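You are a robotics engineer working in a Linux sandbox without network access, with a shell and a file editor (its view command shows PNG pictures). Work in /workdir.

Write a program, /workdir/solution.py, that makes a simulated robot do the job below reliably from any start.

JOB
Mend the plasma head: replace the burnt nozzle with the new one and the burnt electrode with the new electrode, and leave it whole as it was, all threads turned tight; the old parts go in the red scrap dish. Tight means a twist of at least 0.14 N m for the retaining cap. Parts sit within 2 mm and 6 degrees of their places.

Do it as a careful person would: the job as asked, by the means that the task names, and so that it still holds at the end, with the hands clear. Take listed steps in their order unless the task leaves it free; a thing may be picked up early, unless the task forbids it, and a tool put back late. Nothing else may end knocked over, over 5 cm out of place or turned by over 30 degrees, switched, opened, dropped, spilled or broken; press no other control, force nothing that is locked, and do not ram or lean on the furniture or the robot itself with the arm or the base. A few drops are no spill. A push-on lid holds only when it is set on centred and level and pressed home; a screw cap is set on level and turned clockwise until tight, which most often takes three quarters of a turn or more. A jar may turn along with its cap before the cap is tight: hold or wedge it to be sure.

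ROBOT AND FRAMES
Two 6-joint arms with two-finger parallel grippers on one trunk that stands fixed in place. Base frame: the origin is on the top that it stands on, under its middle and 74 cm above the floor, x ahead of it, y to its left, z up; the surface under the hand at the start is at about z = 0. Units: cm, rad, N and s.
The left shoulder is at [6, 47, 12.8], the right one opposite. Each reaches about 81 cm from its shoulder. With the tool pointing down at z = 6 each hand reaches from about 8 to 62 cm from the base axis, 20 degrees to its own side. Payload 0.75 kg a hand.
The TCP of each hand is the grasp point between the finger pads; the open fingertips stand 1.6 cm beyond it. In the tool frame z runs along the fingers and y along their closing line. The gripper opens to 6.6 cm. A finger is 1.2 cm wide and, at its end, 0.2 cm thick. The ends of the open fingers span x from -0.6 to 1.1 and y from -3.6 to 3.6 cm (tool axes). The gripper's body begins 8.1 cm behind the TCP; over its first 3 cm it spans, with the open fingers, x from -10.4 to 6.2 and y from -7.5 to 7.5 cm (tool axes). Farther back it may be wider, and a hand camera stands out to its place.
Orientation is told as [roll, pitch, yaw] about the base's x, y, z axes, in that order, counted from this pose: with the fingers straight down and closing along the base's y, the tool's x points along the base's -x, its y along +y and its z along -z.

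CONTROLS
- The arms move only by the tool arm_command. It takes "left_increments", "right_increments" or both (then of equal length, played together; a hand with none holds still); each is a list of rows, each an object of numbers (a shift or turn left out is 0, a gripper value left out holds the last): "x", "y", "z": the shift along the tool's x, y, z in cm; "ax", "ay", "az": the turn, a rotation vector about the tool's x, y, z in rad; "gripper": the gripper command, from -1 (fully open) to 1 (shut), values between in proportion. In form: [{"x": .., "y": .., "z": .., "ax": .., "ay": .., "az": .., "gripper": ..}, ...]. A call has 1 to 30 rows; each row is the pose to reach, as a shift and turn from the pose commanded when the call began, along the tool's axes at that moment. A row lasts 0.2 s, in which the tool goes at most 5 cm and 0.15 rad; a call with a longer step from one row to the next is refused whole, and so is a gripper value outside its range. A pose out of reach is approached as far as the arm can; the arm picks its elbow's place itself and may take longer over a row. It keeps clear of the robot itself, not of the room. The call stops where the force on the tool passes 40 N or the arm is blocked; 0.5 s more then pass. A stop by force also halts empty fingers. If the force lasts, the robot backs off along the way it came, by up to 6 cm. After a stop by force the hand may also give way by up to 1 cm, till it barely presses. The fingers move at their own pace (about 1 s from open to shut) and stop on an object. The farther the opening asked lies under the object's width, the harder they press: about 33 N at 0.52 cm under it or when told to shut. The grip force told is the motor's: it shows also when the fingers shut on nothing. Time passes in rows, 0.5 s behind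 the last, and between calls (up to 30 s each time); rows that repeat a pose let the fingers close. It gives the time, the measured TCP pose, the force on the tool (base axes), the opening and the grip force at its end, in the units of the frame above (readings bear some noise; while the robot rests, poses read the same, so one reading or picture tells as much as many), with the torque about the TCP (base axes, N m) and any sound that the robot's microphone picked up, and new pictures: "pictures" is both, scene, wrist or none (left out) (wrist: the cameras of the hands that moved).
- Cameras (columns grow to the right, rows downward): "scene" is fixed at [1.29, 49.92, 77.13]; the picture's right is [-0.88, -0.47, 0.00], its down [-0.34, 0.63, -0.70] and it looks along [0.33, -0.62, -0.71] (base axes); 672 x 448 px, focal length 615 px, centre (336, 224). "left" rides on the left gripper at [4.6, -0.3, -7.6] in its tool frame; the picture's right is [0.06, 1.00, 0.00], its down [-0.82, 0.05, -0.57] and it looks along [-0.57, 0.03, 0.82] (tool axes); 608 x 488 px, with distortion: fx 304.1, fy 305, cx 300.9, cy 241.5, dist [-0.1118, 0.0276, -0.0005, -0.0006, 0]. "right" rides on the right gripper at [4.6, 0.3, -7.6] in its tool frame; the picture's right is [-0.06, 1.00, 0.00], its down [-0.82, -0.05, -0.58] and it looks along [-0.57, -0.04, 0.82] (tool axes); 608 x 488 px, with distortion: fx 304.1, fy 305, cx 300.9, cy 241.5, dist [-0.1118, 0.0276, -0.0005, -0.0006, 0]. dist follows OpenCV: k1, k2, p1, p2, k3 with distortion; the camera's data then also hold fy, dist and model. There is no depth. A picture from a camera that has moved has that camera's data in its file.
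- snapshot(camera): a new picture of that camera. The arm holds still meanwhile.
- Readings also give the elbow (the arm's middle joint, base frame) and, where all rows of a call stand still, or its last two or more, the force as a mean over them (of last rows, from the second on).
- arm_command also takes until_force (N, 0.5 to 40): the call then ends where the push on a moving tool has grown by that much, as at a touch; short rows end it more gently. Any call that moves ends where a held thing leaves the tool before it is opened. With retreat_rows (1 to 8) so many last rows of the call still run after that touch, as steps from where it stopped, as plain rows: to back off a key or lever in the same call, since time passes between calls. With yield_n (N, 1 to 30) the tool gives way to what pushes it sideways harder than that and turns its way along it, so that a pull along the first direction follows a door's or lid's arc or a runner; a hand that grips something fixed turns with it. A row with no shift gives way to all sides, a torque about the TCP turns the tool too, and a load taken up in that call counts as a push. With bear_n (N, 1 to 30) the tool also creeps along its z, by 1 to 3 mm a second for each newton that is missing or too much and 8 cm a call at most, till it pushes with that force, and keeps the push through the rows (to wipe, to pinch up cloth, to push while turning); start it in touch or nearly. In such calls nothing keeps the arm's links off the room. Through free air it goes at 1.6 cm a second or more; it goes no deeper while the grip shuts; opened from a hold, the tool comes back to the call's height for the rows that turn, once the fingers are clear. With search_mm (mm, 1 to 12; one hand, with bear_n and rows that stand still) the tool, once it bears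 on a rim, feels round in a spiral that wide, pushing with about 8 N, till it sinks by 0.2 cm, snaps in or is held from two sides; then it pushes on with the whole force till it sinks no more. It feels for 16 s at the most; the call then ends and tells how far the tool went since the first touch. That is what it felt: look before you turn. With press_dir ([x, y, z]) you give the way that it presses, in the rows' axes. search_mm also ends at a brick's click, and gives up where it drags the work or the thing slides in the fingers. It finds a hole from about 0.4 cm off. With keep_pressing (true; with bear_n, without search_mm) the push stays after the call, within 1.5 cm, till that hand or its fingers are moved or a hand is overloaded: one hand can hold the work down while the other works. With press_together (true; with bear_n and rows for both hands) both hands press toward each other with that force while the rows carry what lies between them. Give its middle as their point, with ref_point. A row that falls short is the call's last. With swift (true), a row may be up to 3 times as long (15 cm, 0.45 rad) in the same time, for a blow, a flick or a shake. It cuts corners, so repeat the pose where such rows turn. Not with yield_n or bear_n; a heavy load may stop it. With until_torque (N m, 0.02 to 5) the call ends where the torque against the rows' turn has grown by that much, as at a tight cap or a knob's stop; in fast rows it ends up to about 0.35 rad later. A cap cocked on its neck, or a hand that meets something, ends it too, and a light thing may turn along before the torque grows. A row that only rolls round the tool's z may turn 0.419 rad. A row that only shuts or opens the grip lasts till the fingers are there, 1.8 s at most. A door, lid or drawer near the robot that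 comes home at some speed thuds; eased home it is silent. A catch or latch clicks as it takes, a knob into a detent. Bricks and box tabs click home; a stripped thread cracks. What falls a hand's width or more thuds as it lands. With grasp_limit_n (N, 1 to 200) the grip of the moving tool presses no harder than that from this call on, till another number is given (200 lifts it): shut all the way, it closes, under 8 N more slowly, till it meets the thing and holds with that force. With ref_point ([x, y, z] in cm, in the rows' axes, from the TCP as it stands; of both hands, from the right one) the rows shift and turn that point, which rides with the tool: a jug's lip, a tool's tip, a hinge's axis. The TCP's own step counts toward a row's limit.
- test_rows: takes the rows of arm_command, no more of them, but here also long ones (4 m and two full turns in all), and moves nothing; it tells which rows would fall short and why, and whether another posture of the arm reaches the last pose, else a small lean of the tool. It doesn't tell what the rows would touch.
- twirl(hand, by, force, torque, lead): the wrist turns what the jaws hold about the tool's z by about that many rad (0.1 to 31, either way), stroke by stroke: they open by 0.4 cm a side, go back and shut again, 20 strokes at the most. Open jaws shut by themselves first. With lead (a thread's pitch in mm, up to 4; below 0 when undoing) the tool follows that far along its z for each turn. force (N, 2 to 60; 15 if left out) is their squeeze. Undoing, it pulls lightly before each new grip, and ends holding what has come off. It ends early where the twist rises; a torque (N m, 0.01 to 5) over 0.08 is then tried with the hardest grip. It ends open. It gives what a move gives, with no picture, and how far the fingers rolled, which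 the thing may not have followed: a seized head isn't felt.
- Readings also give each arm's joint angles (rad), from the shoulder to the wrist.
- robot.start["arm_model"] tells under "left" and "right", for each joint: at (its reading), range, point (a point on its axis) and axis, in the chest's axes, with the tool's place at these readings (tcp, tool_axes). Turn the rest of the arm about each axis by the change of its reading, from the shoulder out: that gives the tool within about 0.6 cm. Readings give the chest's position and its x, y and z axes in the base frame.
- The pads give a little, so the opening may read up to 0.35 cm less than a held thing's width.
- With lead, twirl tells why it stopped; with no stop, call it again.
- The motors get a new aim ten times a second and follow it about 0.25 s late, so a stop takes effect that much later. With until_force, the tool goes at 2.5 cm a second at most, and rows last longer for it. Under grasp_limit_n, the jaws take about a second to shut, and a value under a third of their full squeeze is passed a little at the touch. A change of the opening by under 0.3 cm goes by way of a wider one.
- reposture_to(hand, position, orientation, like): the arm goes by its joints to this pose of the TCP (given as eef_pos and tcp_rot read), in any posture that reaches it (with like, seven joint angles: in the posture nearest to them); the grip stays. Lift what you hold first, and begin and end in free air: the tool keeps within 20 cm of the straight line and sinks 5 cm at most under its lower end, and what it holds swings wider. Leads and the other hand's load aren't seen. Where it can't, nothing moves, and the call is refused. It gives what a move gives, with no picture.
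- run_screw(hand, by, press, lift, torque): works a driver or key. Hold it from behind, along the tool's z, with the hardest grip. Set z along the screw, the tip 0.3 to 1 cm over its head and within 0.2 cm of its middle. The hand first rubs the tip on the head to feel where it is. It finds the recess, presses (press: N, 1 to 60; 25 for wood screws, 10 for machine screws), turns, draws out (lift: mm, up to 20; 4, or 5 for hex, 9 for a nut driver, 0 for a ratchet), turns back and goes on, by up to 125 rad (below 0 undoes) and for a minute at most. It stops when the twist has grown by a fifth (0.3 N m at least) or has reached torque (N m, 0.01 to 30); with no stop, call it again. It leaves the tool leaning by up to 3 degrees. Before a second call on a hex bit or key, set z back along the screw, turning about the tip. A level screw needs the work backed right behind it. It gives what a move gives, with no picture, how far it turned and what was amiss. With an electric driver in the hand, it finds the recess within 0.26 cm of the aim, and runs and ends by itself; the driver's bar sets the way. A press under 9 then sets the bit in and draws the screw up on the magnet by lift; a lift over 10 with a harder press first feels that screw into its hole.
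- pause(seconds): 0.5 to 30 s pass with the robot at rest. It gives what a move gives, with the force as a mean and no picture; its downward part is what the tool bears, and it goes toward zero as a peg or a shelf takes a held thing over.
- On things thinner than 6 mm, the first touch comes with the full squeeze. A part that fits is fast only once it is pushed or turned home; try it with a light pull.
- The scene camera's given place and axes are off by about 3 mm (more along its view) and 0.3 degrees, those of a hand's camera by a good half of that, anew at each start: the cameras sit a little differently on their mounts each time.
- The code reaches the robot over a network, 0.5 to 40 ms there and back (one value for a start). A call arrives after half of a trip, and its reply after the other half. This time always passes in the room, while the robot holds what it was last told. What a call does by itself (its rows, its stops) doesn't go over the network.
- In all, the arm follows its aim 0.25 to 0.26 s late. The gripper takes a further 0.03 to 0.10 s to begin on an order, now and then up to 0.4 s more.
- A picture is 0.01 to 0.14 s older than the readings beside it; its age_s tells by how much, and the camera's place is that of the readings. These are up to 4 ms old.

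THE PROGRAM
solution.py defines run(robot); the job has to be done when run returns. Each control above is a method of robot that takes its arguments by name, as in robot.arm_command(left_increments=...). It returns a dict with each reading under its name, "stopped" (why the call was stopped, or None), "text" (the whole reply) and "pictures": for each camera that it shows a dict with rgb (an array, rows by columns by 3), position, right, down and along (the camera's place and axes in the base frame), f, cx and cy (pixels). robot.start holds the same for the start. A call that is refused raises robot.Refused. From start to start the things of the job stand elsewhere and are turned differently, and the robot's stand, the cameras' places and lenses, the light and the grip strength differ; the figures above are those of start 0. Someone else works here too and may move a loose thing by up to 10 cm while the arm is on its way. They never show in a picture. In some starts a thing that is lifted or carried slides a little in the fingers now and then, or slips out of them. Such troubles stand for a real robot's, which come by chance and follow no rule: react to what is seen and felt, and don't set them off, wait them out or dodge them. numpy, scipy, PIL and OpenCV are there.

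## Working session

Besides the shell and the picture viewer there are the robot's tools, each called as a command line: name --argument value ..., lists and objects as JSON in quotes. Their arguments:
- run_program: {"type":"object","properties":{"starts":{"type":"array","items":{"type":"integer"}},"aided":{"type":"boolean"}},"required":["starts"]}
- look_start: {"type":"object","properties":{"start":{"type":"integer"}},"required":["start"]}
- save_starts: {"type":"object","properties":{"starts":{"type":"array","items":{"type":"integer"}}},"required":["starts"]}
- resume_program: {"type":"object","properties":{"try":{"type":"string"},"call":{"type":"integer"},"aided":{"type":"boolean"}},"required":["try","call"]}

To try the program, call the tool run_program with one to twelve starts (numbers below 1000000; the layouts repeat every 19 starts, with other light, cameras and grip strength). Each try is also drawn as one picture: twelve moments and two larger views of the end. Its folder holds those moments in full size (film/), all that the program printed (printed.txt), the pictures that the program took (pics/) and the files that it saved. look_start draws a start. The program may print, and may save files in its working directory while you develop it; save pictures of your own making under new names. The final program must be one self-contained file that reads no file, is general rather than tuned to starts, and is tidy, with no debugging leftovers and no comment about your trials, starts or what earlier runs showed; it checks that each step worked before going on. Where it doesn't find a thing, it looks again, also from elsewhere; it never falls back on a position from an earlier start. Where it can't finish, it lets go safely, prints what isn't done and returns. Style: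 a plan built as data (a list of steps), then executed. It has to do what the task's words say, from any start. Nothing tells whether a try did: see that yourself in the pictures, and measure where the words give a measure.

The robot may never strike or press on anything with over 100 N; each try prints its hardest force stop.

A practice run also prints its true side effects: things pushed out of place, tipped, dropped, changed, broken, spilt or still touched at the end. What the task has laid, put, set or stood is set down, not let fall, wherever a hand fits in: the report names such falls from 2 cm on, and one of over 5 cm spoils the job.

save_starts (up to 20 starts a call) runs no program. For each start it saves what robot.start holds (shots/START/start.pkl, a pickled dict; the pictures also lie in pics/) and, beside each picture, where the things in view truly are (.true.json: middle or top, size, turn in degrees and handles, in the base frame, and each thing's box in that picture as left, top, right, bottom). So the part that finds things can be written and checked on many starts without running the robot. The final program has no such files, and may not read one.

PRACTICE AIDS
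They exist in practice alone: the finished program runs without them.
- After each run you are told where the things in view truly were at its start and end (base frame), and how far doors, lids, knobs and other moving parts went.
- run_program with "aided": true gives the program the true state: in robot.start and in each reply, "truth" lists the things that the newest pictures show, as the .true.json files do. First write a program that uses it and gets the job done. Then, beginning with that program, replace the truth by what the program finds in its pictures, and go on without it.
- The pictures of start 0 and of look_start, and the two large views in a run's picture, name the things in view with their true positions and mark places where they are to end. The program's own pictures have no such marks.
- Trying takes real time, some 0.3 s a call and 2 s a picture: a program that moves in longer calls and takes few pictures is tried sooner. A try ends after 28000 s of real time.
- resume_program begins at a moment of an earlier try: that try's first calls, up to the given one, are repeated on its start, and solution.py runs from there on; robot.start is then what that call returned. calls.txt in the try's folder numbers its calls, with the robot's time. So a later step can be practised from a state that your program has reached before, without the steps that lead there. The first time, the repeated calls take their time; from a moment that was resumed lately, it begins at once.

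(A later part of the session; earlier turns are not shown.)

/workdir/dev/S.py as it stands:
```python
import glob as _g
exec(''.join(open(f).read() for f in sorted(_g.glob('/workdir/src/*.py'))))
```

```bash
cd /workdir && cat src/g_bench.py
```

```text
# ------------------------------------------------------------------------------------ knowing the bench

Block = namedtuple("Block", "place half_x half_y rounding top")
MAST = Block(pose(), 0, 0, 6.0, 14.0)
HAND_OUTLINE = np.array([(x, y, -8.1) for x in (-6, 0, 6.2) for y in (-7.5, -4, 0, 4, 7.5)]
                        + [(-10.4, y, -8.1) for y in (-3, 0, 3)] + [(6.5, 0, -6.5)])
FINGER_OUTLINE = np.array([(0.4, 0.2, 1.6), (0.2, 1.1, -0.4), (-1.4, 1.0, -2.0), (1.6, 2.0, -2.2), (2.0, 3.0, -4.5),
                           (-2.3, 3.0, -4.5)])
BACK_OF_BENCH = 42.0
PAD_SHADOWS = 0.4
SLIP_SWINGS = 0.14 * np.arange(-4, 5)
COCKINGS = [np.zeros(3)] + [tilt * heading(yaw) for tilt in (0.15, 0.3) for yaw in np.arange(8) * np.pi / 4]
LOOKOUTS = (((34, 20), (19, 20)), ((34, 2), (19, 2)), ((36, 36), (30, -10)))


class Bench:
    """Where things are, kept up to date from pictures."""

    def __init__(self, robot):
        self.robot = robot
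        self.arms = [Arm(robot, side) for side in ("left", "right")]
        self.head, self.dish, self.cap = plasma_head(), scrap_dish(), retaining_cap()
        self.burnt_nozzle = nozzle("burnt nozzle", DARK, BURNT_TINT)
        self.burnt_electrode = electrode("burnt electrode", DARK, BURNT_TINT, pinch=3.5)
        self.new_nozzle = nozzle("new nozzle", COPPER, COPPER_TINT)
        self.new_electrode = electrode("new electrode", COPPER, COPPER_TINT, pinch=3.0)
        self.nozzles = [self.burnt_nozzle, self.new_nozzle]
        self.parts = [self.burnt_electrode, self.new_electrode, *self.nozzles, self.cap]
        self.mounted = {}
        self.seat(self.burnt_electrode)
        self.seat(self.burnt_nozzle)
        self.mount(self.cap, pose(CAP_SCREWED_HOME * UP))

    def seat(self, part):
        self.mount(part, pose(part.seat * UP))

    def mount(self, part, offset):
        """Note a part's pose on the head, or with None that it is off."""
        self.mounted.pop(part, None)
        if offset is not None:
            self.mounted[part] = offset
        self.head.shape = self.assembly()
        capped = self.cap in self.mounted
        self.head.patch = carry(self.mounted[self.cap], self.cap.patch) if capped else THREAD_PATCH
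        self.put_head(self.head.place)

    def put_head(self, place):
        self.head.place = place
        for part, offset in self.mounted.items():
            part.place = None if place is None else place @ offset

    def assembly(self, without=None):
        """The head with what shows of the parts on it."""
        shown = {part: offset for part, offset in self.mounted.items() if part is not without}
        if any(part in self.mounted for part in self.nozzles):
            outer = [(part.shape, offset) for part, offset in shown.items() if part.is_hollow]
            return Group(HEAD, *outer)
        return Group(HEAD, SWIRL_RING, *((part.shape, offset) for part, offset in shown.items()))

    def nearest_arm(self, point):
        return min(self.arms, key=lambda arm: apart(arm.shoulder, point))

    def holder(self, part):
        return next((arm for arm in self.arms if arm.held is part), None)

    def loose_parts(self):
        return [part for part in self.parts
                if part.place is not None and part not in self.mounted and not self.holder(part)]

    def is_seated(self, part):
        offset = self.mounted.get(part)
        return offset is not None and abs(offset[2, 3] - part.seat) < 0.4 and tilt_of(offset) < 0.1

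    def is_in_dish(self, part):
        return part in self.loose_parts() and np.abs(carry(inverse(self.dish.place), part.middle)[:2]).max() < 6

    def obstacles(self, thing, arm=None):
        """What may hide a thing."""
        found = []
        if thing is not self.head and self.head.place is not None:
            found.append((self.assembly(without=thing), self.head.place))
        if arm:
            found.append(arm.fingers())
            if arm.held not in (None, thing):
                found.append((arm.held.shape, arm.tool @ arm.grip))
        return found

    def ground(self, point):
        """The height of what a part would rest on there."""
        on_plate = (np.abs(carry(inverse(self.head.place), point)[:2]) < BASE_PLATE[:2]).all()
        return BASE_PLATE[2] if on_plate else 0.0

    def make_way(self, arm=None):
        for other in self.arms:
            if other is not arm:
                other.go_home()

    # Looking from afar

    def scene(self):
        self.make_way()
        return View(self.robot.snapshot(camera="scene")["pictures"]["scene"])

    def spot(self, view, thing, arm=None):
        """Look for a thing all over a picture, passing over what is known to be another."""
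        obstacles = self.obstacles(thing, arm)
        if thing not in self.parts:
            return next(iter(search(view, thing, obstacles)), None)
        others = [part for part in self.loose_parts() if part is not thing]
        for found in search(view, thing, obstacles, self.ground):
            middle = carry(found.place, thing.shape.height / 2 * UP)
            if found.share > 0.8 or all(apart(middle, other.middle) > other.shape.radius + 0.5 for other in others):
                return found
        return None

    def locate(self, *things):
        """Find things with the scene camera, and what it does not show with the hands' cameras."""
        view = self.scene()
        for thing in things:
            self._note(thing, self.spot(view, thing) or self._look_round(thing))

    def trace(self, part):
        """Find a part that has been moved or has fallen, and then those that it may have knocked over."""
        last = part.position
        part.may_have_fallen()
        self._note(part, self._look_round(part))
        for other in self.loose_parts():
            near = min(apart(other.position, last), apart(other.position, part.position)) < 7
            if other is not part and near:
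                other.may_have_fallen()
                self._note(other, self._look_round(other))

    def _look_round(self, thing):
        """The best fit of a thing from the hands' cameras, which begin where it last was."""
        lookouts = [(arm, np.array([x, np.sign(arm.shoulder[1]) * y, 0]))
                    for pair in LOOKOUTS for arm in self.arms[::-1] for x, y in pair]
        if thing.place is not None:
            lookouts.sort(key=lambda lookout: apart(lookout[1], thing.position))
            lookouts.insert(0, (self.nearest_arm(thing.position), thing.position))
        finds = []
        for arm, point in lookouts:
            self.make_way(arm)
            arm.stand_off(point, -0.1)
            finds += filter(None, [self.spot(arm.look(), thing, arm)])
            if finds and finds[-1].share > SURE_SHARE:
                break
        return max(finds, key=lambda found: found.share, default=None)

    def _note(self, thing, found):
        if found is None:
            raise Missing(thing, "is nowhere to be seen")
        if thing is self.head:
            self.put_head(pose(found.place[:3, 3] * [1, 1, 0], turn(bearing((0, 0), found.place[:2, 0]) * UP)))
        else:
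            thing.place = found.place

    # Looking from close by

    def see_head(self, arm, rough=False):
        """Take a picture and fit the head in it.  As the head stands upright on the bench, whatever tilt and
        height it seems to have are errors of the arm."""
        view, centre = arm.look(), arm.tool[:3, 3]
        found = Fit(self.head.place, 0, 0)
        if not rough:
            found = self._fit_bare_head(arm, view, found.place, centre, [0.2] * 3 + [0.012, 0.012, 0.04])
        if found.share < 0.75 or not convincing(found, 25):
            anew = self._fit_bare_head(arm, view, self._rough_head(arm, view), centre, [0.3] * 3 + [0.03] * 3)
            if anew.share > found.share + 0.07 or not convincing(found, 25):
                found = anew
        if not convincing(found, 25):
            raise Missing(self.head)
        error = turn(turn_onto(found.place[:3, 2], UP))
        if not arm.levelled:
            yaw = turn_of(self.head.place[:3, :3] @ (error @ found.place[:3, :3]).T)[2]
            error = turn(np.clip(yaw, -0.11, 0.11) * UP) @ error
        place = turned_about(found.place, turn_of(error), centre)
        arm.true_up(error, -place[2, 3])
        self.put_head(shifted(place, -place[2, 3] * UP))
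        view.camera = arm.tool @ arm.mount
        return view

    def _fit_bare_head(self, arm, view, guess, pivot, spread, span=0):
        covers = [(SWIRL_RING, guess), *((part.shape, guess @ offset) for part, offset in self.mounted.items())]
        return fit(HEAD, guess, [(view, self.obstacles(self.head, arm) + covers)], pivot, spread, span)

    def _rough_head(self, arm, view):
        """About where the head is.  An error in the arm's tilt shifts its base against its top in the picture."""
        def fitted(guess, span):
            return fit(self.head.shape, guess, [(view, self.obstacles(self.head, arm))], arm.tool[:3, 3],
                       [1] * 3 + [0.03 if arm.levelled else 0.07] * 2 + [0.07], span)
        found = fitted(self.head.place, 50)
        if found.share < 0.75:
            swung = self._fit_bare_head(arm, view, found.place, carry(found.place, 12 * UP), [0.1] * 6, span=30)
            found = max(found, fitted(swung.place, 12), key=lambda trial: trial.merit)
        return found.place

    def see_mounted(self, arm, part, view, maybe_cocked=False):
        """Find how a part sits on the head.  Tells whether it shows there."""
        obstacles = self.obstacles(part, arm)

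        def fitted(guess, span, sideways, tilt):
            return fit(part.shape, guess, [(view, obstacles)], carry(guess, 1.5 * UP),
                       [sideways, sideways, 0.4, tilt, tilt, 0.001], span)
        found = fitted(part.place, 12, 0.04, 0.03)
        if maybe_cocked and found.share < SURE_SHARE:
            others = [self.head.place @ turned_about(pose(height * UP), tilt, (height + 2) * UP)
                      for height in part.seat + np.arange(0, 2.2, 0.7) for tilt in COCKINGS]
            trials = [fitted(*trial, 0.15, 0.08) for trial in shortlist(view, part.shape, others, obstacles, 0.3, 5)]
            found = max([found, *(trial for trial in trials if trial.share > 0.6)], key=lambda trial: trial.merit)
        if convincing(found):
            self.mount(part, inverse(self.head.place) @ found.place)
        return convincing(found)

    def see_loose(self, arm, thing, rough=False):
        view = arm.look()
        if rough:
            found = self.spot(view, thing, arm)
            guess, spread = found and found.place, [0.6, 0.6, 0.4, 0.03, 0.03, 0.05]
        else:
            guess, spread = thing.place, [0.3, 0.3, 0.2, 0.02, 0.02, 0.05]
        if guess is not None:
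            found = fit(thing.shape, guess, [(view, self.obstacles(thing, arm))], guess[:3, 3], spread, span=16)
        if guess is None or not convincing(found):
            raise Missing(thing)
        thing.place = found.place
        return view

    def see_held(self, arm, view):
        """Find how the held part sits in the fingers, where it may have slid or swung.  Tells whether it shows."""
        part, tool = arm.held, arm.tool
        obstacles = self.obstacles(part) + [(fingers_shape(arm.opening - PAD_SHADOWS), tool)]
        pinch, last = carry(tool, PINCH), tool @ arm.grip

        def fitted(guess, span):
            return fit(part.shape, guess, [(view, obstacles)], pinch, [0.25, 0.05, 0.25, 0.04, 0.07, 0.002], span,
                       tool[:3, :3])
        found = fitted(last, 0)
        others = [turned_about(pose(pinch - height * last[:3, 2], last[:3, :3]), swing * tool[:3, 1], pinch)
                  for height in np.arange(part.pinch - 0.8, part.shape.height, 0.4) for swing in SLIP_SWINGS]
        trials = (fitted(*trial) for trial in shortlist(view, part.shape, others, obstacles, 0.15, 5))
        other = max(filter(convincing, trials), key=lambda trial: trial.share, default=found)
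        if other.share > found.share + 0.07:
            found = other
        if found.share > 0.3:
            arm.grip = inverse(tool) @ found.place
        part.place = tool @ arm.grip
        return found.share > 0.3

    # Room

    def blocks(self, without):
        """What stands on the bench, as boxes with rounded corners."""
        head, dish = self.head.place, self.dish.place
        blocks = [MAST, Block(head, *BASE_PLATE[:2], 0, BASE_PLATE[2]), Block(head, 3.5, 3.5, 0, 5.0)]
        for side in upright(np.arange(4) * np.pi / 2):
            blocks.append(Block(dish @ side @ pose((6.3, 0, 0)), 0.2, 6.5, 0, 2.8))
        for part in self.loose_parts():
            if part is not without:
                radius, half = part.shape.radius, part.shape.height / 2
                along = pose(part.middle, turn(bearing((0, 0), part.place[:2, 2]) * UP))
                blocks.append(Block(along, half, radius, 0, part.middle[2] + radius) if part.is_lying
                              else Block(along, 0, 0, radius, part.middle[2] + half))
        return blocks

    def clearance(self, tool, part):
        """How far the open hand stays from everything but the part that it is at."""
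        jaws = FINGER_OUTLINE + [0, opening_for(part) / 2, 0]
        points = carry(tool, np.vstack([HAND_OUTLINE, jaws, jaws * [1, -1, 1]]))
        blocks = self.blocks(without=part)
        if apart(carry(tool, PINCH), self.head.position) > 2:
            blocks.append(Block(self.head.place, 0, 0, 2.6, 16.0))
        body = points[:len(HAND_OUTLINE)]
        gaps = [np.maximum(BACK_OF_BENCH - body[:, 0], body[:, 2] - 8).min()]
        for block in blocks:
            outside = np.abs(carry(inverse(block.place), points)[:, :2]) - (block.half_x, block.half_y)
            sideways = np.linalg.norm(outside.clip(0), axis=1) - block.rounding
            gaps.append(np.maximum(sideways, points[:, 2] - block.top).min())
        return float(min(gaps))

    def free_spots(self):
        """Places on the bench with room to stand a part, the handiest first."""
        grid = np.stack(np.meshgrid(np.arange(4.0, 48), np.arange(-40.0, 41), [0.0], indexing="ij"), axis=-1)[:, :, 0]
        room = room_map(self.scene(), grid)
        taken = [(self.head.position, 9), (self.dish.position, 8), *((part.middle, 4) for part in self.loose_parts())]
        for point, radius in taken:
            room = np.minimum(room, np.linalg.norm((grid - point)[..., :2], axis=-1) - radius)
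        distance = np.linalg.norm(grid - self.head.position, axis=-1)
        cost = distance + 6 * np.maximum(6 - room, 0) + 2 * np.maximum(grid[..., 0] - self.head.position[0], 0)
        spots = []
        for index in np.argsort(cost, axis=None):
            point = grid.reshape(-1, 3)[index]
            if room.flat[index] >= 3.5 and all(apart(point, other) > 3 for other in spots):
                spots.append(point)
        return spots


def opening_for(part):
    return min(part.width + (1.3 if part.is_lying else 2.2), WIDE_OPEN)
```

```bash
cd /workdir && cat src/h_handling.py src/i_turning.py
```

```text
# ------------------------------------------------------------------------------------------ handling

HOVER = 6.5
UP_ON_HEAD = 9.0
LEAST_FRICTION = 4.0
LEANS = np.arange(0, 0.85, 0.1)
SWINGS = 0.35 * np.arange(-6, 7)
Carry = namedtuple("Carry", "cost arm taking leaving")


def grasp_pose(part, foot, rotation, pinch=PINCH):
    return pose(foot + part.pinch * UP - rotation @ pinch, rotation)


def erect_over(arm, foot):
    """The tool pose that has the held part upright with its foot at that point."""
    place = arm.tool @ arm.grip
    return shifted(turned_about(arm.tool, turn_onto(place[:3, 2], UP), place[:3, 3]), foot - place[:3, 3])


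def best_turn(bench, arm, part, foot, lean, swings=SWINGS):
    """The cost and the rotation of the handiest way to have the fingers at a part there with that lean."""
    options = []
    rise = part.stops[0] - foot[2] if foot[2] > UP_ON_HEAD else HOVER
    for swing in swings:
        rotation = tool_rotation(bearing(arm.shoulder, foot) + swing, lean)
        tool = grasp_pose(part, foot, rotation)
        room = bench.clearance(tool, part)
        if room > 0:
            options.append((0.15 * abs(swing) + 0.3 * max(0, 2.5 - room) + 2 * max(0, 0.5 - room), swing, tool))
    for cost, _, tool in sorted(options, key=lambda option: option[:2]):
        high = shifted(tool, rise * UP)
        if arm.reaches(high) and arm.reaches(tool):
            return cost + (0 if arm.reaches(high, least_bend=0.8) else 0.25), tool[:3, :3]
    return None


def plan_carry(bench, part, target):
    """The arm and the tool rotations that take a part from where it is to rest on a point, or None."""
    holder = bench.holder(part)
    if holder:
        leaving = leaving_turn(bench, holder, part, target, np.arctan2(-holder.grip[0, 2], -holder.grip[2, 2]))
        return leaving and Carry(leaving[0], holder, None, leaving[1])
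    if part.is_lying:
        return min(plans_off_its_side(bench, part, target), key=lambda plan: plan.cost, default=None)
    best = None
    for lean in LEANS:
        for arm in sorted(bench.arms, key=lambda arm: apart(arm.shoulder, target)):
            if best and best.cost <= lean:
                return best
            leaving = best_turn(bench, arm, part, target, lean)
            taking = leaving and best_turn(bench, arm, part, centred_foot(part), lean)
            if taking and (best is None or lean + taking[0] + leaving[0] < best.cost):
                best = Carry(lean + taking[0] + leaving[0], arm, taking[1], leaving[1])
    return best


def plans_off_its_side(bench, part, target):
    """The ways to carry a part that lies, with the fingers shutting across it."""
    foot, axis = centred_foot(part), bearing((0, 0), part.place[:2, 2])
    for arm, tip_way, lean in product(bench.arms, (1, -1), (0, 0.3, -0.3, 0.55, part.righting[0])):
        swing = wrapped(axis + np.arccos(tip_way) - bearing(arm.shoulder, foot))
        taking = target[2] < UP_ON_HEAD and best_turn(bench, arm, part, foot, lean, [swing])
        leaving = taking and leaving_turn(bench, arm, part, target, lean + tip_way * (np.pi / 2 + part.droop))
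        if leaving:
            yield Carry(abs(lean) + taking[0] + leaving[0], arm, taking[1], leaving[1])


def leaving_turn(bench, arm, part, target, lean):
    """The cost and the rotation to leave a part that would be upright at that lean of the tool.  If it cannot
    be stood, it is laid; and if it is still needed, in such a way that it can be taken and stood from there."""
    if target[2] > UP_ON_HEAD:
        return best_turn(bench, arm, part, target, lean)
    if -0.5 < lean < (0.9 if part.is_burnt else 1.15):
        return best_turn(bench, arm, part, target, min(lean, part.righting[1]))
    foot, tip_way, swings = target + (part.shape.radius - part.pinch) * UP, np.sign(lean), SWINGS
    if not part.is_burnt:
        swings = [wrapped(swing + np.arccos(tip_way)) for swing in (0.7, -0.7, 1.4, -1.4, 2.1, -2.1)
                  if best_turn(bench, arm, part, foot, part.righting[0] - 0.1, [swing])]
    laying = best_turn(bench, arm, part, foot, lean - tip_way * (np.pi / 2 + part.droop), swings)
    return laying and (laying[0] + 3, laying[1])


def look_at_head(bench, arm):
    """Take a picture of the whole head, from which the arm also takes its bearings."""
    bench.make_way(arm)
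    arm.stand_off(bench.head.position, 0.2)
    return bench.see_head(arm, rough=True)


def approach(bench, arm, part, rotation):
    """Bring the open hand over a part and look.  Tells whether the part is still about as it was."""
    expected = part.place
    if not arm.levelled:
        look_at_head(bench, arm)
    bench.make_way(arm)
    rise = max(part.stops[0] - part.position[2], 5) if part in bench.mounted else HOVER
    arm.travel(arm.within_reach(grasp_pose(part, centred_foot(part) + rise * UP, rotation)), opening_for(part))
    sight(bench, arm, part, rough=True)
    return apart(part.position, expected[:3, 3]) < 2 and np.linalg.norm((part.place - expected)[:3, 2]) < 0.15


def pick_up(bench, part, target):
    """Get a part into a hand in such a way that it can be left at the target, which is given as a function.
    Gives the plan for that, or None if there is no such way."""
    for _ in range(4):
        plan = plan_carry(bench, part, target())
        if plan is None or plan.arm.held is part:
            return plan
        if approach(bench, plan.arm, part, plan.taking):
            close_in(bench, plan.arm, part, lambda: grasp_pose(part, centred_foot(part), plan.taking))
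            grasp(plan.arm, part)
            lift(bench, plan.arm)
            return plan
    raise Trouble(f"the {part.name} does not stay in one place")


def fetch(bench, part, target):
    """Pick a part up for a target, first setting it aside if it has to be stood up or is too far off."""
    for _ in range(4):
        plan = pick_up(bench, part, target)
        if plan:
            return plan
        set_aside(bench, part)
    raise Trouble(f"the {part.name} cannot be carried there from where it is")


def centred_foot(part):
    """Where the part's foot would be if it stood upright under its pinch."""
    return carry(part.place, part.pinch * UP) - part.pinch * UP


def sight(bench, arm, part, rough=False):
    if part not in bench.mounted:
        bench.see_loose(arm, part, rough)
    else:
        bench.see_mounted(arm, part, bench.see_head(arm, rough))


def close_in(bench, arm, part, goal):
    """Bring the open fingers down round a part, looking just over its top and again beside it."""
    over = shifted(goal(), (part.shape.height - part.pinch + 1.0) * UP)
    arm.settle(arm.within_reach(over), sideways=0.25, height=0.4)
    sight(bench, arm, part)
    arm.settle(shifted(goal(), 0.5 * UP), sideways=0.12, height=0.25)
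    sight(bench, arm, part)
    arm.settle(goal())


def shut_on(arm, part):
    arm.shut(part.squeeze)
    if abs(arm.opening - part.width + 0.1) > 0.35:
        raise Missing(part, "is not between the fingers as it should be")


def grasp(arm, part):
    """Shut the fingers, which centres the part between them and turns it flat against them."""
    shut_on(arm, part)
    grip = inverse(arm.tool) @ part.place
    grip = turned_about(grip, turn_onto(grip[:3, 2], grip[:3, 2] * [1, 0, 1]), carry(grip, part.pinch * UP))
    grip[1, 3] = 0
    arm.held, arm.grip = part, grip


def lift(bench, arm):
    """Try the held part with a light pull, and draw it straight up until it is clear.  A nozzle goes higher,
    so that a swirl ring wedged in it comes loose at the electrode's tip and slides back."""
    part, low = arm.held, arm.tool
    arm.move(shifted(low, 1.2 * UP), step=CREEP, free=False)
    if arm.tool[2, 3] < low[2, 3] + 0.35:
        arm.move(low, free=False)
        arm.release(opening_for(part))
        raise Stuck(f"the {part.name} does not come free")
    path = [shifted(low, (part.stops[0] - part.position[2] if part in bench.mounted else 3.0) * UP)]
    if part in bench.mounted and part in bench.nozzles:
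        path.append(arm.within_reach(shifted(path[0], 2 * UP)))
    bench.mount(part, None)
    arm.move(*path, step=0.5, free=False)


def resting_on(arm, rotation, point):
    """The tool pose with that rotation that has the held part's lowest edge just on a point."""
    place = pose(rotation=rotation) @ arm.grip
    x, y, _ = carry(place, arm.held.pinch * UP)
    return pose(point - (x, y, carry(place, rings(arm.held.shape.corners))[:, 2].min()), rotation)


def bring(arm, rotation, point):
    arm.travel(arm.within_reach(resting_on(arm, rotation, point)))


def set_down(arm, rotation, point):
    """Lower the held part until it is borne, which shows as the hand staying behind or being pushed up; let go."""
    part = arm.held
    arm.settle(resting_on(arm, rotation, point + 0.9 * UP), sideways=0.3, height=0.2)
    above, friction = arm.tool, None
    for depth in np.arange(0.5, 3.3, 0.3):
        arm.move(shifted(above, -depth * UP), step=CREEP, free=False)
        friction = friction or max(arm.upthrust, LEAST_FRICTION)
        if arm.tool[2, 3] > above[2, 3] - depth + 0.3 or arm.upthrust > friction + 5:
            break
    part.place = resting_on(arm, rotation, point) @ arm.grip
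    if not part.is_lying:
        part.place = pose(part.position)
    let_go(arm, part)


def let_go(arm, part):
    arm.release(opening_for(part))
    arm.move(arm.within_reach(shifted(arm.tool, (part.shape.height - part.pinch + 2) * UP)), free=False)


def set_aside(bench, part):
    """Leave a part on a free spot of the bench."""
    plans = ((spot, plan_carry(bench, part, spot)) for spot in bench.free_spots())
    costs = [(plan.cost + 0.02 * apart(spot, bench.head.position), spot)
             for spot, plan in islice(filter(lambda option: option[1], plans), 30 if part.is_lying else 10)]
    spot = min(costs, key=lambda option: option[0])[1] if costs else None
    plan = pick_up(bench, part, lambda: spot) if costs else None
    if plan is None:
        raise Trouble(f"there is no way to set the {part.name} aside")
    arm = plan.arm
    bring(arm, plan.leaving, spot + 3 * UP)
    set_down(arm, plan.leaving, spot)
    arm.stand_off(spot, -0.1)
    bench.see_loose(arm, part, rough=True)


def watch(bench, arm, bias):
    """Where the held part's foot is from the head's, less the bias, and how the part tilts."""
    if not bench.see_held(arm, bench.see_head(arm)):
        raise Trouble(f"the {arm.held.name} cannot be made out in the fingers")
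    return arm.held.position - bench.head.position - bias, tilt_of(arm.held.place)


def line_up(bench, arm, bias, height, sideways):
    for _ in range(5):
        arm.settle(erect_over(arm, bench.head.position + bias + height * UP), arm.grip[:3, 3], sideways, height=0.2)
        offset, tilt = watch(bench, arm, bias)
        if np.hypot(*offset[:2]) < sideways + 0.03 and tilt < 0.04:
            return


def push_home(bench, arm, bias):
    """Feed the held part down the head's axis.  Tells whether it went all the way."""
    for height in arm.held.pushes:
        for _ in range(2):
            arm.move(erect_over(arm, bench.head.position + bias + height * UP), step=CREEP, free=False)
            offset, tilt = watch(bench, arm, bias)
            if offset[2] < height + 0.28 or tilt > 0.12:
                break
        if offset[2] > height + 0.28 or tilt > 0.12:
            return False
    return True


def insert(bench, arm):
    """Put the held part on the head.  The camera judges distance worst, so further tries aim farther and nearer."""
    part = arm.held
    bench.see_held(arm, bench.see_head(arm, rough=True))
    for height in part.stops[:-1]:
        line_up(bench, arm, np.zeros(3), height, 0.15)
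    for bias in np.outer((0, 0.12, -0.12, 0, 0.25, -0.25), unit(-arm.tool[:3, 0] * [1, 1, 0])):
        line_up(bench, arm, bias, part.stops[-1], 0.06)
        if push_home(bench, arm, bias):
            bench.seat(part)
            let_go(arm, part)
            return
        arm.move(shifted(arm.tool, (part.stops[-1] - part.position[2]) * UP), step=0.5, free=False)
        watch(bench, arm, bias)
    raise Trouble(f"the {part.name} does not go in")


# ------------------------------------------------------------------------------------ turning the cap

TURNING_PINCH = np.array([0.08, 0.0, 1.3])
# The tool's lean and how far it may swing to either side: upright where the arm reaches that far.
STROKES = ((0.0, 2.6), (0.15, 1.0), (0.3, 0.9), (0.45, 0.8))
THREAD_ANGLE = 19.9
# The hand sinks faster than the cap does on its thread, which keeps the head pressed to the bench.
SINK_PER_RAD = 0.07
UNDOING_TWIST, TIGHTENING_TWIST, PROVING_TWIST = 0.3, 0.25, 0.2


class Wrench:
    """A hand round the cap, turning it stroke by stroke.  Swings count anticlockwise as seen from above."""

    def __init__(self, bench):
        self.bench, self.cap = bench, bench.cap
        self.arm = arm = bench.nearest_arm(bench.head.position)
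        if not approach(bench, arm, self.cap, tool_rotation(bearing(arm.shoulder, bench.head.position), 0)):
            raise Trouble("the head has been moved")
        for self.lean, self.reach in STROKES:
            if arm.reaches(self.pose_at(min(self.reach, 1.0)), least_bend=0.3):
                break
        else:
            raise Trouble("the head is too far away to turn its cap")
        arm.settle(arm.within_reach(shifted(self.pose_at(0), 2.5 * UP)), sideways=0.25, height=0.4)
        sight(bench, arm, self.cap)
        arm.settle(self.pose_at(0), sideways=0.2, height=0.3)

    def pose_at(self, swing):
        rotation = tool_rotation(bearing(self.arm.shoulder, self.bench.head.position) + swing, self.lean)
        return grasp_pose(self.cap, centred_foot(self.cap), rotation, TURNING_PINCH)

    @property
    def swing(self):
        return turn_of(self.arm.tool[:3, :3] @ self.pose_at(0)[:3, :3].T)[2]

    def swing_to(self, swing, step=0.4, sink=0.0, **options):
        """Tells why the hand stopped short, if it did."""
        if self.lean == 0:
            return self.arm.spin(self.swing - swing, step, sink, **options)
        return self.arm.orbit(self.bench.head.position, swing - self.swing, min(step, 0.1), sink, **options)

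    def take_hold(self, swing):
        self.swing_to(swing)
        sight(self.bench, self.arm, self.cap)
        self.arm.settle(self.pose_at(self.swing))
        shut_on(self.arm, self.cap)

    @property
    def risen(self):
        """How far up its thread the cap was last seen, from 0 to 1."""
        return (self.bench.mounted[self.cap][2, 3] - CAP_SCREWED_HOME) / (self.cap.seat - CAP_SCREWED_HOME)

    def undo(self, angle):
        """Turn the cap back by that angle, in equal strokes.  Near the top of its thread it is not forced."""
        for _ in range(int(np.ceil(angle / (2 * self.reach))) + 4):
            reach = min(angle / np.ceil(angle / (2 * self.reach) - 0.05) / 2, self.reach)
            self.take_hold(-reach)
            start = self.swing
            stopped = self.swing_to(reach, 0.3, until_torque=UNDOING_TWIST)
            angle -= self.swing - start
            self.arm.release(WIDE_OPEN)
            if angle < 0.4 or (stopped and self.risen > 0.6):
                return
        raise Trouble("the cap does not turn back")

    def meets_twist(self, reach, step, twist):
        """Make one stroke clockwise.  Tells whether the cap held against that twist."""
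        self.take_hold(reach)
        stopped = self.swing_to(-reach, step, 2 * reach * SINK_PER_RAD, until_torque=twist)
        self.arm.release(WIDE_OPEN)
        return "torque" in (stopped or "")

    def tighten(self):
        for _ in range(int(np.ceil(1.6 * THREAD_ANGLE / (2 * self.reach)))):
            if self.meets_twist(self.reach, 0.18, TIGHTENING_TWIST) and self.meets_twist(0.4, 0.06, PROVING_TWIST):
                return
        raise Trouble("the cap does not come tight")

    def leave(self):
        """Take the hand off and look."""
        self.swing_to(0.0)
        self.arm.move(self.arm.within_reach(shifted(self.arm.tool, 4 * UP)), free=False)
        if not self.bench.see_mounted(self.arm, self.cap, self.bench.see_head(self.arm)):
            raise Missing(self.cap)
```

```bash
cd /workdir && cat src/j_plan.py; cat dev/trace.py; cat dev/build.sh; ls dev
```

```text
# ---------------------------------------------------------------------------------------------- steps

def survey(bench):
    bench.make_way()
    for arm in bench.arms:
        arm.calibrate_camera(arm.look())
    bench.locate(bench.head, bench.dish, bench.new_nozzle, bench.new_electrode)


def unscrew_cap(bench):
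    wrench = Wrench(bench)
    if wrench.risen < 0.5:
        wrench.undo(THREAD_ANGLE)
    wrench.leave()
    if wrench.risen < 0.5:
        raise Trouble("the cap has not risen on its thread")


def set_cap_aside(bench):
    if bench.cap not in bench.loose_parts():
        set_aside(bench, bench.cap)


def scrap(bench, part, beyond):
    """Take a burnt part off the head and stand it in the dish, so far beyond the middle as seen from the arm."""
    def spot():
        middle = bench.dish.position
        return middle + beyond * heading(bearing(bench.nearest_arm(middle).shoulder, middle)) + DISH_FLOOR * UP
    if not bench.is_in_dish(part):
        plan = fetch(bench, part, spot)
        arm = plan.arm
        bring(arm, plan.leaving, spot() + 11 * UP)
        bench.see_loose(arm, bench.dish, rough=True)
        bring(arm, plan.leaving, spot() + 4 * UP)
        bench.see_loose(arm, bench.dish)
        set_down(arm, plan.leaving, spot())
        bench.see_loose(arm, part)
    if not bench.is_in_dish(part):
        raise Trouble(f"the {part.name} is not in the dish")


def fit_part(bench, part):
    if not bench.is_seated(part):
        plan = fetch(bench, part, lambda: bench.head.position + part.seat * UP)
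        arm, short_of = plan.arm, 6 * plan.leaving[:, 2] * [1, 1, 0]
        bring(arm, plan.leaving, bench.head.position + (part.stops[0] + 1.0) * UP - short_of)
        insert(bench, arm)
        if not bench.see_mounted(arm, part, bench.see_head(arm)):
            raise Missing(part)
    if not bench.is_seated(part):
        raise Trouble(f"the {part.name} does not sit right")


def tighten_cap(bench):
    wrench = Wrench(bench)
    wrench.tighten()
    wrench.leave()
    if wrench.risen > 0.3:
        raise Stuck("the cap has stuck before the end of its thread")


def clear_hands(bench):
    bench.make_way()


# ------------------------------------------------------------------------------- setting things right

def find_again(bench, thing):
    """Look for a thing that has been moved or has fallen.  A part last near the head is first looked for on it."""
    if thing not in bench.parts or thing.place is None:
        return bench.locate(thing)
    last = thing.place
    if apart(thing.position, bench.head.position) < 8:
        arm = bench.nearest_arm(bench.head.position)
        bench.seat(thing)
        if bench.see_mounted(arm, thing, look_at_head(bench, arm), maybe_cocked=thing.is_hollow):
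            return None
        bench.mount(thing, None)
    thing.place = last
    return bench.trace(thing)


def turn_cap_back(bench):
    wrench = Wrench(bench)
    wrench.undo(3.5)
    wrench.leave()


def recover(bench, trouble):
    """Get the hands clear; then find what went missing, ease a stuck cap, or set down what is held, to take it
    afresh."""
    for arm in bench.arms:
        arm.withdraw()
    if isinstance(trouble, Missing):
        find_again(bench, trouble.thing)
    elif isinstance(trouble, Stuck) and bench.cap in bench.mounted:
        turn_cap_back(bench)
    else:
        for arm in bench.arms:
            if arm.held:
                set_aside(bench, arm.held)


def give_up(bench):
    for _ in range(3):
        with suppress(Trouble):
            recover(bench, None)
            return clear_hands(bench)


# ----------------------------------------------------------------------------------------------- plan

TRIES = 7
Step = namedtuple("Step", "what action arguments", defaults=((),))


def make_plan(bench):
    """Each action checks its own result, and raises Trouble if that is not as it should be."""
    return [
        Step("find the head, the dish and the new parts", survey),
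        Step("unscrew the cap", unscrew_cap),
        Step("set the cap aside", set_cap_aside),
        Step("put the burnt nozzle in the dish", scrap, (bench.burnt_nozzle, 2.8)),
        Step("put the burnt electrode in the dish", scrap, (bench.burnt_electrode, -1.5)),
        Step("put the new electrode in", fit_part, (bench.new_electrode,)),
        Step("put the new nozzle on", fit_part, (bench.new_nozzle,)),
        Step("put the cap on", fit_part, (bench.cap,)),
        Step("screw the cap tight", tighten_cap),
        Step("take the hands away", clear_hands),
    ]


def carry_out(bench, step):
    """Tells whether the step was done, at once or after setting right what went wrong."""
    last_trouble = None
    for _ in range(TRIES):
        try:
            if last_trouble:
                recover(bench, last_trouble)
            step.action(bench, *step.arguments)
            return True
        except Trouble as trouble:
            print(f"Trying to {step.what}: {trouble}.")
            last_trouble = trouble
    return False


def run(robot):
    bench = Bench(robot)
    plan = make_plan(bench)
    for index, step in enumerate(plan):
        if not carry_out(bench, step):
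            give_up(bench)
            print("Not done:", "; ".join(later.what for later in plan[index:]) + ".")
            return
    print("The head is mended.")


# ---- dev tracing (not part of the final program)
import pickle as _pk, sys as _sys, time as _time, traceback as _tb, os as _os
_run, _fit, _plan = run, fit, make_plan
_LOG=[]; _F=None; _ST={'truth':{},'clock':0,'n':0}
np.set_printoptions(suppress=True,linewidth=250,precision=2)
def _changed(n,t):
    v=(t['centre'],t['tilt'],t.get('turn') if n.startswith('plasma') else 0); old=_ST.get(n); _ST[n]=v; return v!=old
def _w(*a): print(*a,file=_F); _F.flush()
def _who(depth=2,n=4):
    f=_sys._getframe(depth); out=[]
    while f and len(out)<n:
        if f.f_code.co_name not in('_send','<lambda>','run','_run','call','<listcomp>','act'): out.append(f.f_code.co_name)
        f=f.f_back
    return '<'.join(out)
class _Robot:
    def __init__(s,r): s._r=r; s.start=r.start; s.Refused=r.Refused
    def __getattr__(s,name):
        def call(**k):
            o=getattr(s._r,name)(**k); _ST['n']+=1
            _LOG.append((name,k,{a:b for a,b in o.items() if a!='pictures'}))
            _ST['clock']=o.get('clock',_ST['clock'])
            if name=='arm_command':
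                h='left' if 'left_increments' in k else 'right'
                extra=[l for l in o['text'].split('\n') if not l.startswith(('clock','left','right','chest'))]
                _w('%3d t%.0f %s n%d'%(_ST['n'],o['clock'],h[0],len(k[h+'_increments'])),_who(),np.array(o[h+'_eef_pos']),'F',o[h+'_wrist_force'],'Tz',o[h+'_ft_torque'][2],'w',o[h+'_gripper_width'],*extra)
            elif name=='snapshot':
                _ST['truth']={t['name']:t for t in o.get('truth',[]) if 'centre' in t}
                _w('%3d snapshot'%_ST['n'],k['camera'],' '.join('%s%s/%s'%(''.join(x[0] for x in n.split()),t['centre'],t['tilt']) for n,t in _ST['truth'].items() if n.startswith(('new','burnt','ret','swirl','plasma')) and _changed(n,t)).replace(', ',','))
            return o
        return call
def fit(shape,guess,sights,pivot,spread,span=0,frame=np.eye(3)):
    r=_fit(shape,guess,sights,pivot,spread,span,frame); who=_who(2,3).replace('_fit_bare_head<','')
    if 'search' not in who and ('fitted' not in who or 'see_mounted' in who or 'rough' in who):
        _w('      fit',who,'%.2f/%d'%(r.share,r.count),'at',r.place[:3,3],'tilt %.1f'%np.degrees(tilt_of(r.place)),'moved',carry(r.place@inverse(guess),pivot)-pivot)
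        v,ob=sights[0]; _ST.setdefault('fits',[]).append((_ST['n'],who,marks_of(v,shape,r.place,pivot,ob).pixels.astype(np.float32),r.place,v.camera))
    return r
_see_held=Bench.see_held
def _sh(self,arm,view):
    t=_time.process_time(); g0=arm.grip; ok=_see_held(self,arm,view); part=arm.held; ob=self.obstacles(part,arm)
    m=marks_of(view,part.shape,part.place,part.position,ob); off,w=edge_offsets(view,m,1) if len(m.pixels) else (np.zeros(1),np.zeros(1))
    tr=_ST['truth'].get(part.name); th=_ST['truth'].get('plasma head'); c=carry(part.place,part.shape.height/2*UP)
    _w('      held',ok,'%.2f/%d'%(np.mean((abs(off)<1)&(w>.15)),len(off)),'foot-head',part.position-self.head.position,'tilt %.1f'%np.degrees(tilt_of(part.place)),'slid',inverse(arm.grip)[:3,:3]@(PINCH-arm.grip[:3,3]),
       *(('ERR',c-self.head.position-np.array(tr['centre'])+np.array(th['centre'])*[1,1,0],tr['tilt']) if tr and th else ()),'%.1fs'%(_time.process_time()-t))
    _ST.setdefault('fits',[]).append((_ST['n'],'see_held<'+_who(2,1),m.pixels.astype(np.float32),part.place,view.camera,arm.tool,g0,arm.opening,self.head.place))
    return ok
Bench.see_held=_sh
_see_mounted=Bench.see_mounted
def _sm(self,arm,part,view,**k):
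    ok=_see_mounted(self,arm,part,view,**k); o=self.mounted.get(part); who=_who(2,2)
    _w('      mounted' if who.startswith('sight') else '   seated',part.name,ok,o[:3,3],'tilt %.1f'%np.degrees(tilt_of(o)),who); return ok
Bench.see_mounted=_sm
_spot=Bench.spot
def _sp(self,view,thing,arm=None):
    t=_time.process_time(); r=_spot(self,view,thing,arm); tr=_ST['truth'].get(thing.name)
    if len(thing.rests)==25 or r is None:
        _w('      spot',thing.name,*(('%.2f/%d'%(r.share,r.count),'middle',carry(r.place,getattr(thing.shape,'height',0)/2*UP),'axis',r.place[:3,2]) if r else ('none',)),'TRUE',tr and (tr['centre'],tr['tilt'],tr.get('yaw')),'%.1fs'%(_time.process_time()-t))
    if r: _ST.setdefault('fits',[]).append((_ST['n'],'spot',marks_of(view,thing.shape,r.place,r.place[:3,3],self.obstacles(thing,arm)).pixels.astype(np.float32),r.place,view.camera))
    return r
Bench.spot=_sp
def make_plan(bench):
    _ST['bench']=bench
    def wrap(step):
        def act(*a):
            _w('==',step.what); return step.action(*a)
        return step._replace(action=act)
    return [wrap(s) for s in _plan(bench)]
def run(robot):
    global _F, print
    _F=open('trace.txt','w'); _p=print
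    def print(*a,**k):
        _p(*a,**k)
        if 'file' not in k: _p('>>',*a,file=_F)
    t=_time.time()
    try: _run(_Robot(robot))
    except Exception: _w(_tb.format_exc()); print(_tb.format_exc()[-700:])
    finally:
        _Robot(robot).snapshot(camera='scene')
        _pk.dump((robot.start,_LOG,_ST.get('fits')),open('log.pkl','wb')); _w('wall',_time.time()-t,'cpu',_time.process_time())
#!/bin/bash
cd /workdir
if [ "$1" = final ]; then cat src/*.py > solution.py; else cat src/*.py dev/trace.py $1 > solution.py; fi
python3 -m py_compile solution.py && wc -l solution.py; rm -rf __pycache__; date
D.json
D2.json
L.py
S.py
band.py
build.sh
bundle.py
cal.py
capture.py
crop.py
data.py
dims.py
e1.py
e2.py
e3.py
efit.py
errs.py
fallen.py
fits.py
headfit.py
headmoves.py
heldtest.py
joints.py
kin.py
lag2.py
lag3.py
lagfit.py
lagrows.pkl
mkreplay.py
mont.py
ov.py
pics.py
plot.py
replay.py
ring.py
strokes.py
sum.py
t.py
t2.py
t3.py
trace.py
vis.py
wrench.py
x_creep.py
x_curve.py
x_drop.py
x_lag.py
x_measure.py
xlib.py
```

```bash
cd /workdir && cat dev/L.py dev/pics.py dev/fallen.py dev/x_drop.py; grep -n "spot\|>>\|==" runs/028_start61/trace.txt | head -60
```

```text
import sys, pickle, glob, json, cv2, numpy as np
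sys.path.insert(0,'/workdir/dev')
import S
np.set_printoptions(suppress=True,linewidth=250,precision=2)
class Run:
    def __init__(s,name):
        s.name=name; s.start,s.log,s.fits=pickle.load(open(f'/workdir/runs/{name}/log.pkl','rb'))
        s.snaps=[n for n,(nm,k,o) in enumerate(s.log,1) if nm=='snapshot']
        s.files=[f for f in sorted(glob.glob(f'/workdir/runs/{name}/pics/*.png'),key=lambda f:int(f.split('/')[-1].split('_')[0])) if not f.split('/')[-1].startswith('000')]
    def view(s,n,camera=None):
        f=s.files[s.snaps.index(n)]; cam=s.log[n-1][1]['camera']
        p=dict(s.start['pictures'][cam]); p['rgb']=cv2.imread(f)[...,::-1]
        v=S.View(p)
        if camera is not None: v.camera=camera
        return v
    def truth(s,n): return {t['name']:t for t in s.log[n-1][2].get('truth',[]) if 'centre' in t}
# pics.py out run:call run:call ...   (full pictures side by side)
import sys, pickle, glob, cv2, numpy as np
tiles=[]
for a in sys.argv[2:]:
    run,n=a.split(':'); n=int(n)
    start,log,fits=pickle.load(open(f'runs/{run}/log.pkl','rb'))
    snaps=[i for i,(name,k,o) in enumerate(log,1) if name=='snapshot']
    files=[f for f in sorted(glob.glob(f'runs/{run}/pics/*.png'),key=lambda f:int(f.split('/')[-1].split('_')[0])) if not f.split('/')[-1].startswith('000')]
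    im=cv2.imread(files[snaps.index(n)]); t=np.zeros((488,672,3),np.uint8); t[:im.shape[0],:im.shape[1]]=im
    mine=[f for f in fits or [] if f[0]==n and len(f[2])]
    for f in mine[-1:]:
        for p in f[2][::2]: t[int(round(p[1])),int(round(p[0]))]=(0,255,0)
    cv2.putText(t,a,(5,20),0,.6,(0,0,255),2); tiles.append(t)
if len(tiles)%2 and len(tiles)>1: tiles.append(0*tiles[0])
cv2.imwrite(f'view/{sys.argv[1]}.png',np.vstack([np.hstack(tiles[i:i+2]) for i in range(0,len(tiles),2)]))
import sys; sys.path.insert(0,'/workdir/dev')
from L import *
import time, collections
class Fake:
    class Refused(Exception): pass
    def __init__(s,n):
        r=Run(sorted(glob.glob(f'/workdir/runs/01[2-4]_start{n}'))[-1].split('/')[-1]); s.start=r.start
        k=[k for k in r.snaps if r.log[k-1][1]['camera']=='scene'][0]; s.T={}
        for j in r.snaps[:12][::-1]: s.T.update(r.truth(j))
        s.pic=dict(r.start['pictures']['scene']); s.pic['rgb']=cv2.imread(r.files[r.snaps.index(k)])[...,::-1]
    def snapshot(s,camera): return {'pictures':{'scene':s.pic}}
def bench_for(n):
    f=Fake(n); b=S.Bench(f); T=f.T
    at=lambda k: S.pose(np.array(T[k]['centre'])*[1,1,0],S.turn(np.radians(T[k].get('yaw',0))*S.UP))
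    b.put_head(at('plasma head')); b.dish.place=at('red scrap dish')
    for p in (b.new_nozzle,b.new_electrode):
        if p.name in T: p.place=at(p.name)
    for a in b.arms:
        a.stats=[]
        def send(aims,opening=None,a=a,**k):
            ang=a.angles; prev=a.aim
            for aim in aims:
                new=a._solve(aim,ang,False)
                if new is None: raise S.Trouble('ik')
                a.stats.append(np.r_[new,np.abs(new-ang).max()]); ang=new
            a.angles=ang; a.aim=aims[-1]
        def lead(path,a=a,old=a._lead):
            try: return old(path)
            except S.Trouble:
                ang=a.angles
                for i,t in enumerate(path):
                    new=a._solve(t,ang)
                    if new is None: print('   ik fail at',i,len(path),t[:3,3],'last joints',ang,'goal',path[-1][:3,3],a.reaches(path[-1])); break
                    ang=new
                raise
        a._lead=lead
        a._send=send; a.aim_is_exact=True
    return b
if __name__=='__main__':
    rng=np.random.default_rng(0); tally=collections.Counter(); worst=[]
    for n in map(int,sys.argv[1:]):
        b=bench_for(n); spots=b.free_spots()
        for k in range(12):
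            part=[b.new_electrode,b.new_nozzle,b.cap][k%3]; keep=part.place; b.mount(part,None)
            p=b.head.position+S.heading(rng.uniform(0,6.28))*rng.uniform(10,18)
            if p[0]>42 or S.apart(p,b.dish.position)<11: continue
            part.may_have_fallen(); part.place=S.shifted(part.rests[rng.integers(1,25)],p); part.place=S.shifted(part.place,(p-part.middle)*[1,1,0])
            story=[]; dbg=[]; t=time.time()
            for hop in range(3):
                plans=((spot,S.plan_carry(b,part,spot)) for spot in spots)
                costs=[(pl.cost+0.02*S.apart(spot,b.head.position),spot,pl) for spot,pl in S.islice(filter(lambda o:o[1],plans),30)]
                if not costs: story.append('NOPLAN'); break
                c,spot,pl=min(costs,key=lambda o:o[0]); a=pl.arm; a.stats=[]
                try:
                    b.make_way(); a.stand_off(part.position,-.1)
                    a.travel(a.within_reach(S.grasp_pose(part,S.centred_foot(part)+S.HOVER*S.UP,pl.taking)))
                    a.move(S.grasp_pose(part,S.centred_foot(part),pl.taking)); a.held=part; a.grip=S.inverse(a.tool)@part.place
                    a.move(S.shifted(a.tool,3*S.UP)); S.bring(a,pl.leaving,spot+3*S.UP); a.move(S.resting_on(a,pl.leaving,spot))
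                    part.place=a.tool@a.grip; a.held=None; a.move(a.within_reach(S.shifted(a.tool,4*S.UP))); a.stand_off(spot,-.1)
                except S.Trouble as e: import traceback; story.append('FAIL '+[f.line[:60] for f in traceback.extract_tb(e.__traceback__)][0]); a.held=None; break
                st=np.array(a.stats); worst.append([st[:,4].min(),st[:,4].max(),abs(st[:,3]).max(),abs(st[:,5]).max(),st[:,6].max(),-st[:,2].min()])
                dbg.append((a.side,spot[:2],round(c,2),S.wrapped(S.bearing((0,0),part.place[:2,2])-S.bearing(a.shoulder,spot)))); story.append('lay' if part.is_lying else 'stand')
                if not part.is_lying: break
            tally[part.name,tuple(story)]+=1
            if story[-1]!='stand': print(n,part.name,p-b.head.position,p,story,dbg,'%.0fs'%(time.time()-t))
            part.place=keep
            if part is b.cap: part.place=None
    for k,v in sorted(tally.items()): print(k,v)
    w=np.array(worst); print('j5 min/max, j4, j6, step',w[:,0].min(),w[:,1].max(),w[:,2:].max(0),np.percentile(w[:,4],90))

# ---- experiment: drop the new parts and recover them
def _drop(bench, part, state):
    rng=np.random.default_rng(int(abs(bench.head.position[0])*1000)+len(part.name)+state['k'])
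    if not state.get('done'):
        spots=bench.free_spots(); spots=[s for s in spots[:40] if plan_carry(bench,part,s)]; spot=spots[rng.integers(len(spots))]
        plan=fetch(bench,part,lambda:spot); arm=plan.arm
        bring(arm,plan.leaving,spot+5*UP)
        for _ in range(30):
            R=turn(0.7*heading(rng.uniform(0,6.28)))@plan.leaving; g=resting_on(arm,R,spot+5*UP)
            if arm.reaches(g) and bench.clearance(g,part)>1: break
        arm.move(g); part.place=arm.tool@arm.grip; arm.release(opening_for(part)); state['done']=1
        raise Missing(part,'DROPPED')
    plan=fetch(bench,part,lambda:bench.head.position+part.seat*UP)
    _w('   FETCHED',part.name); set_aside(bench,part)
def _plan(bench):
    return [Step('survey',survey)]+[Step('drop '+p.name,_drop,(p,{'k':k})) for k in range(2) for p in (bench.new_electrode,bench.new_nozzle)]+[Step('clear',clear_hands)]
3:== find the head, the dish and the new parts
11:== unscrew the cap
87:== set the cap aside
121:== put the burnt nozzle in the dish
143:>> Trying to put the burnt nozzle in the dish: the burnt nozzle has slipped out of the fingers.
148:      spot burnt nozzle 0.60/59 middle [37.68  0.84  1.26] axis [-0.57  0.81 -0.13] TRUE ([28.9, 31.9, 1.7], 97, 72.0) 1.0s
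151:      spot burnt nozzle 0.53/52 middle [37.7   0.81  1.21] axis [-0.55  0.83 -0.13] TRUE ([28.9, 31.9, 1.7], 97, 72.0) 1.1s
155:      spot burnt nozzle 0.91/41 middle [39.9  15.66  1.27] axis [-0.3  -0.94 -0.13] TRUE ([28.9, 31.9, 1.7], 97, 72.0) 1.1s
156:== put the burnt nozzle in the dish
159:>> Trying to put the burnt nozzle in the dish: there is no way to set the burnt nozzle aside.
160:== put the burnt nozzle in the dish
162:>> Trying to put the burnt nozzle in the dish: there is no way to set the burnt nozzle aside.
163:== put the burnt nozzle in the dish
165:>> Trying to put the burnt nozzle in the dish: there is no way to set the burnt nozzle aside.
166:== put the burnt nozzle in the dish
168:>> Trying to put the burnt nozzle in the dish: there is no way to set the burnt nozzle aside.
169:== put the burnt nozzle in the dish
171:>> Trying to put the burnt nozzle in the dish: there is no way to set the burnt nozzle aside.
172:== put the burnt nozzle in the dish
174:>> Trying to put the burnt nozzle in the dish: there is no way to set the burnt nozzle aside.
175:>> Not done: put the burnt nozzle in the dish; put the burnt electrode in the dish; put the new electrode in; put the new nozzle on; put the cap on; screw the cap tight; take the hands away.
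```

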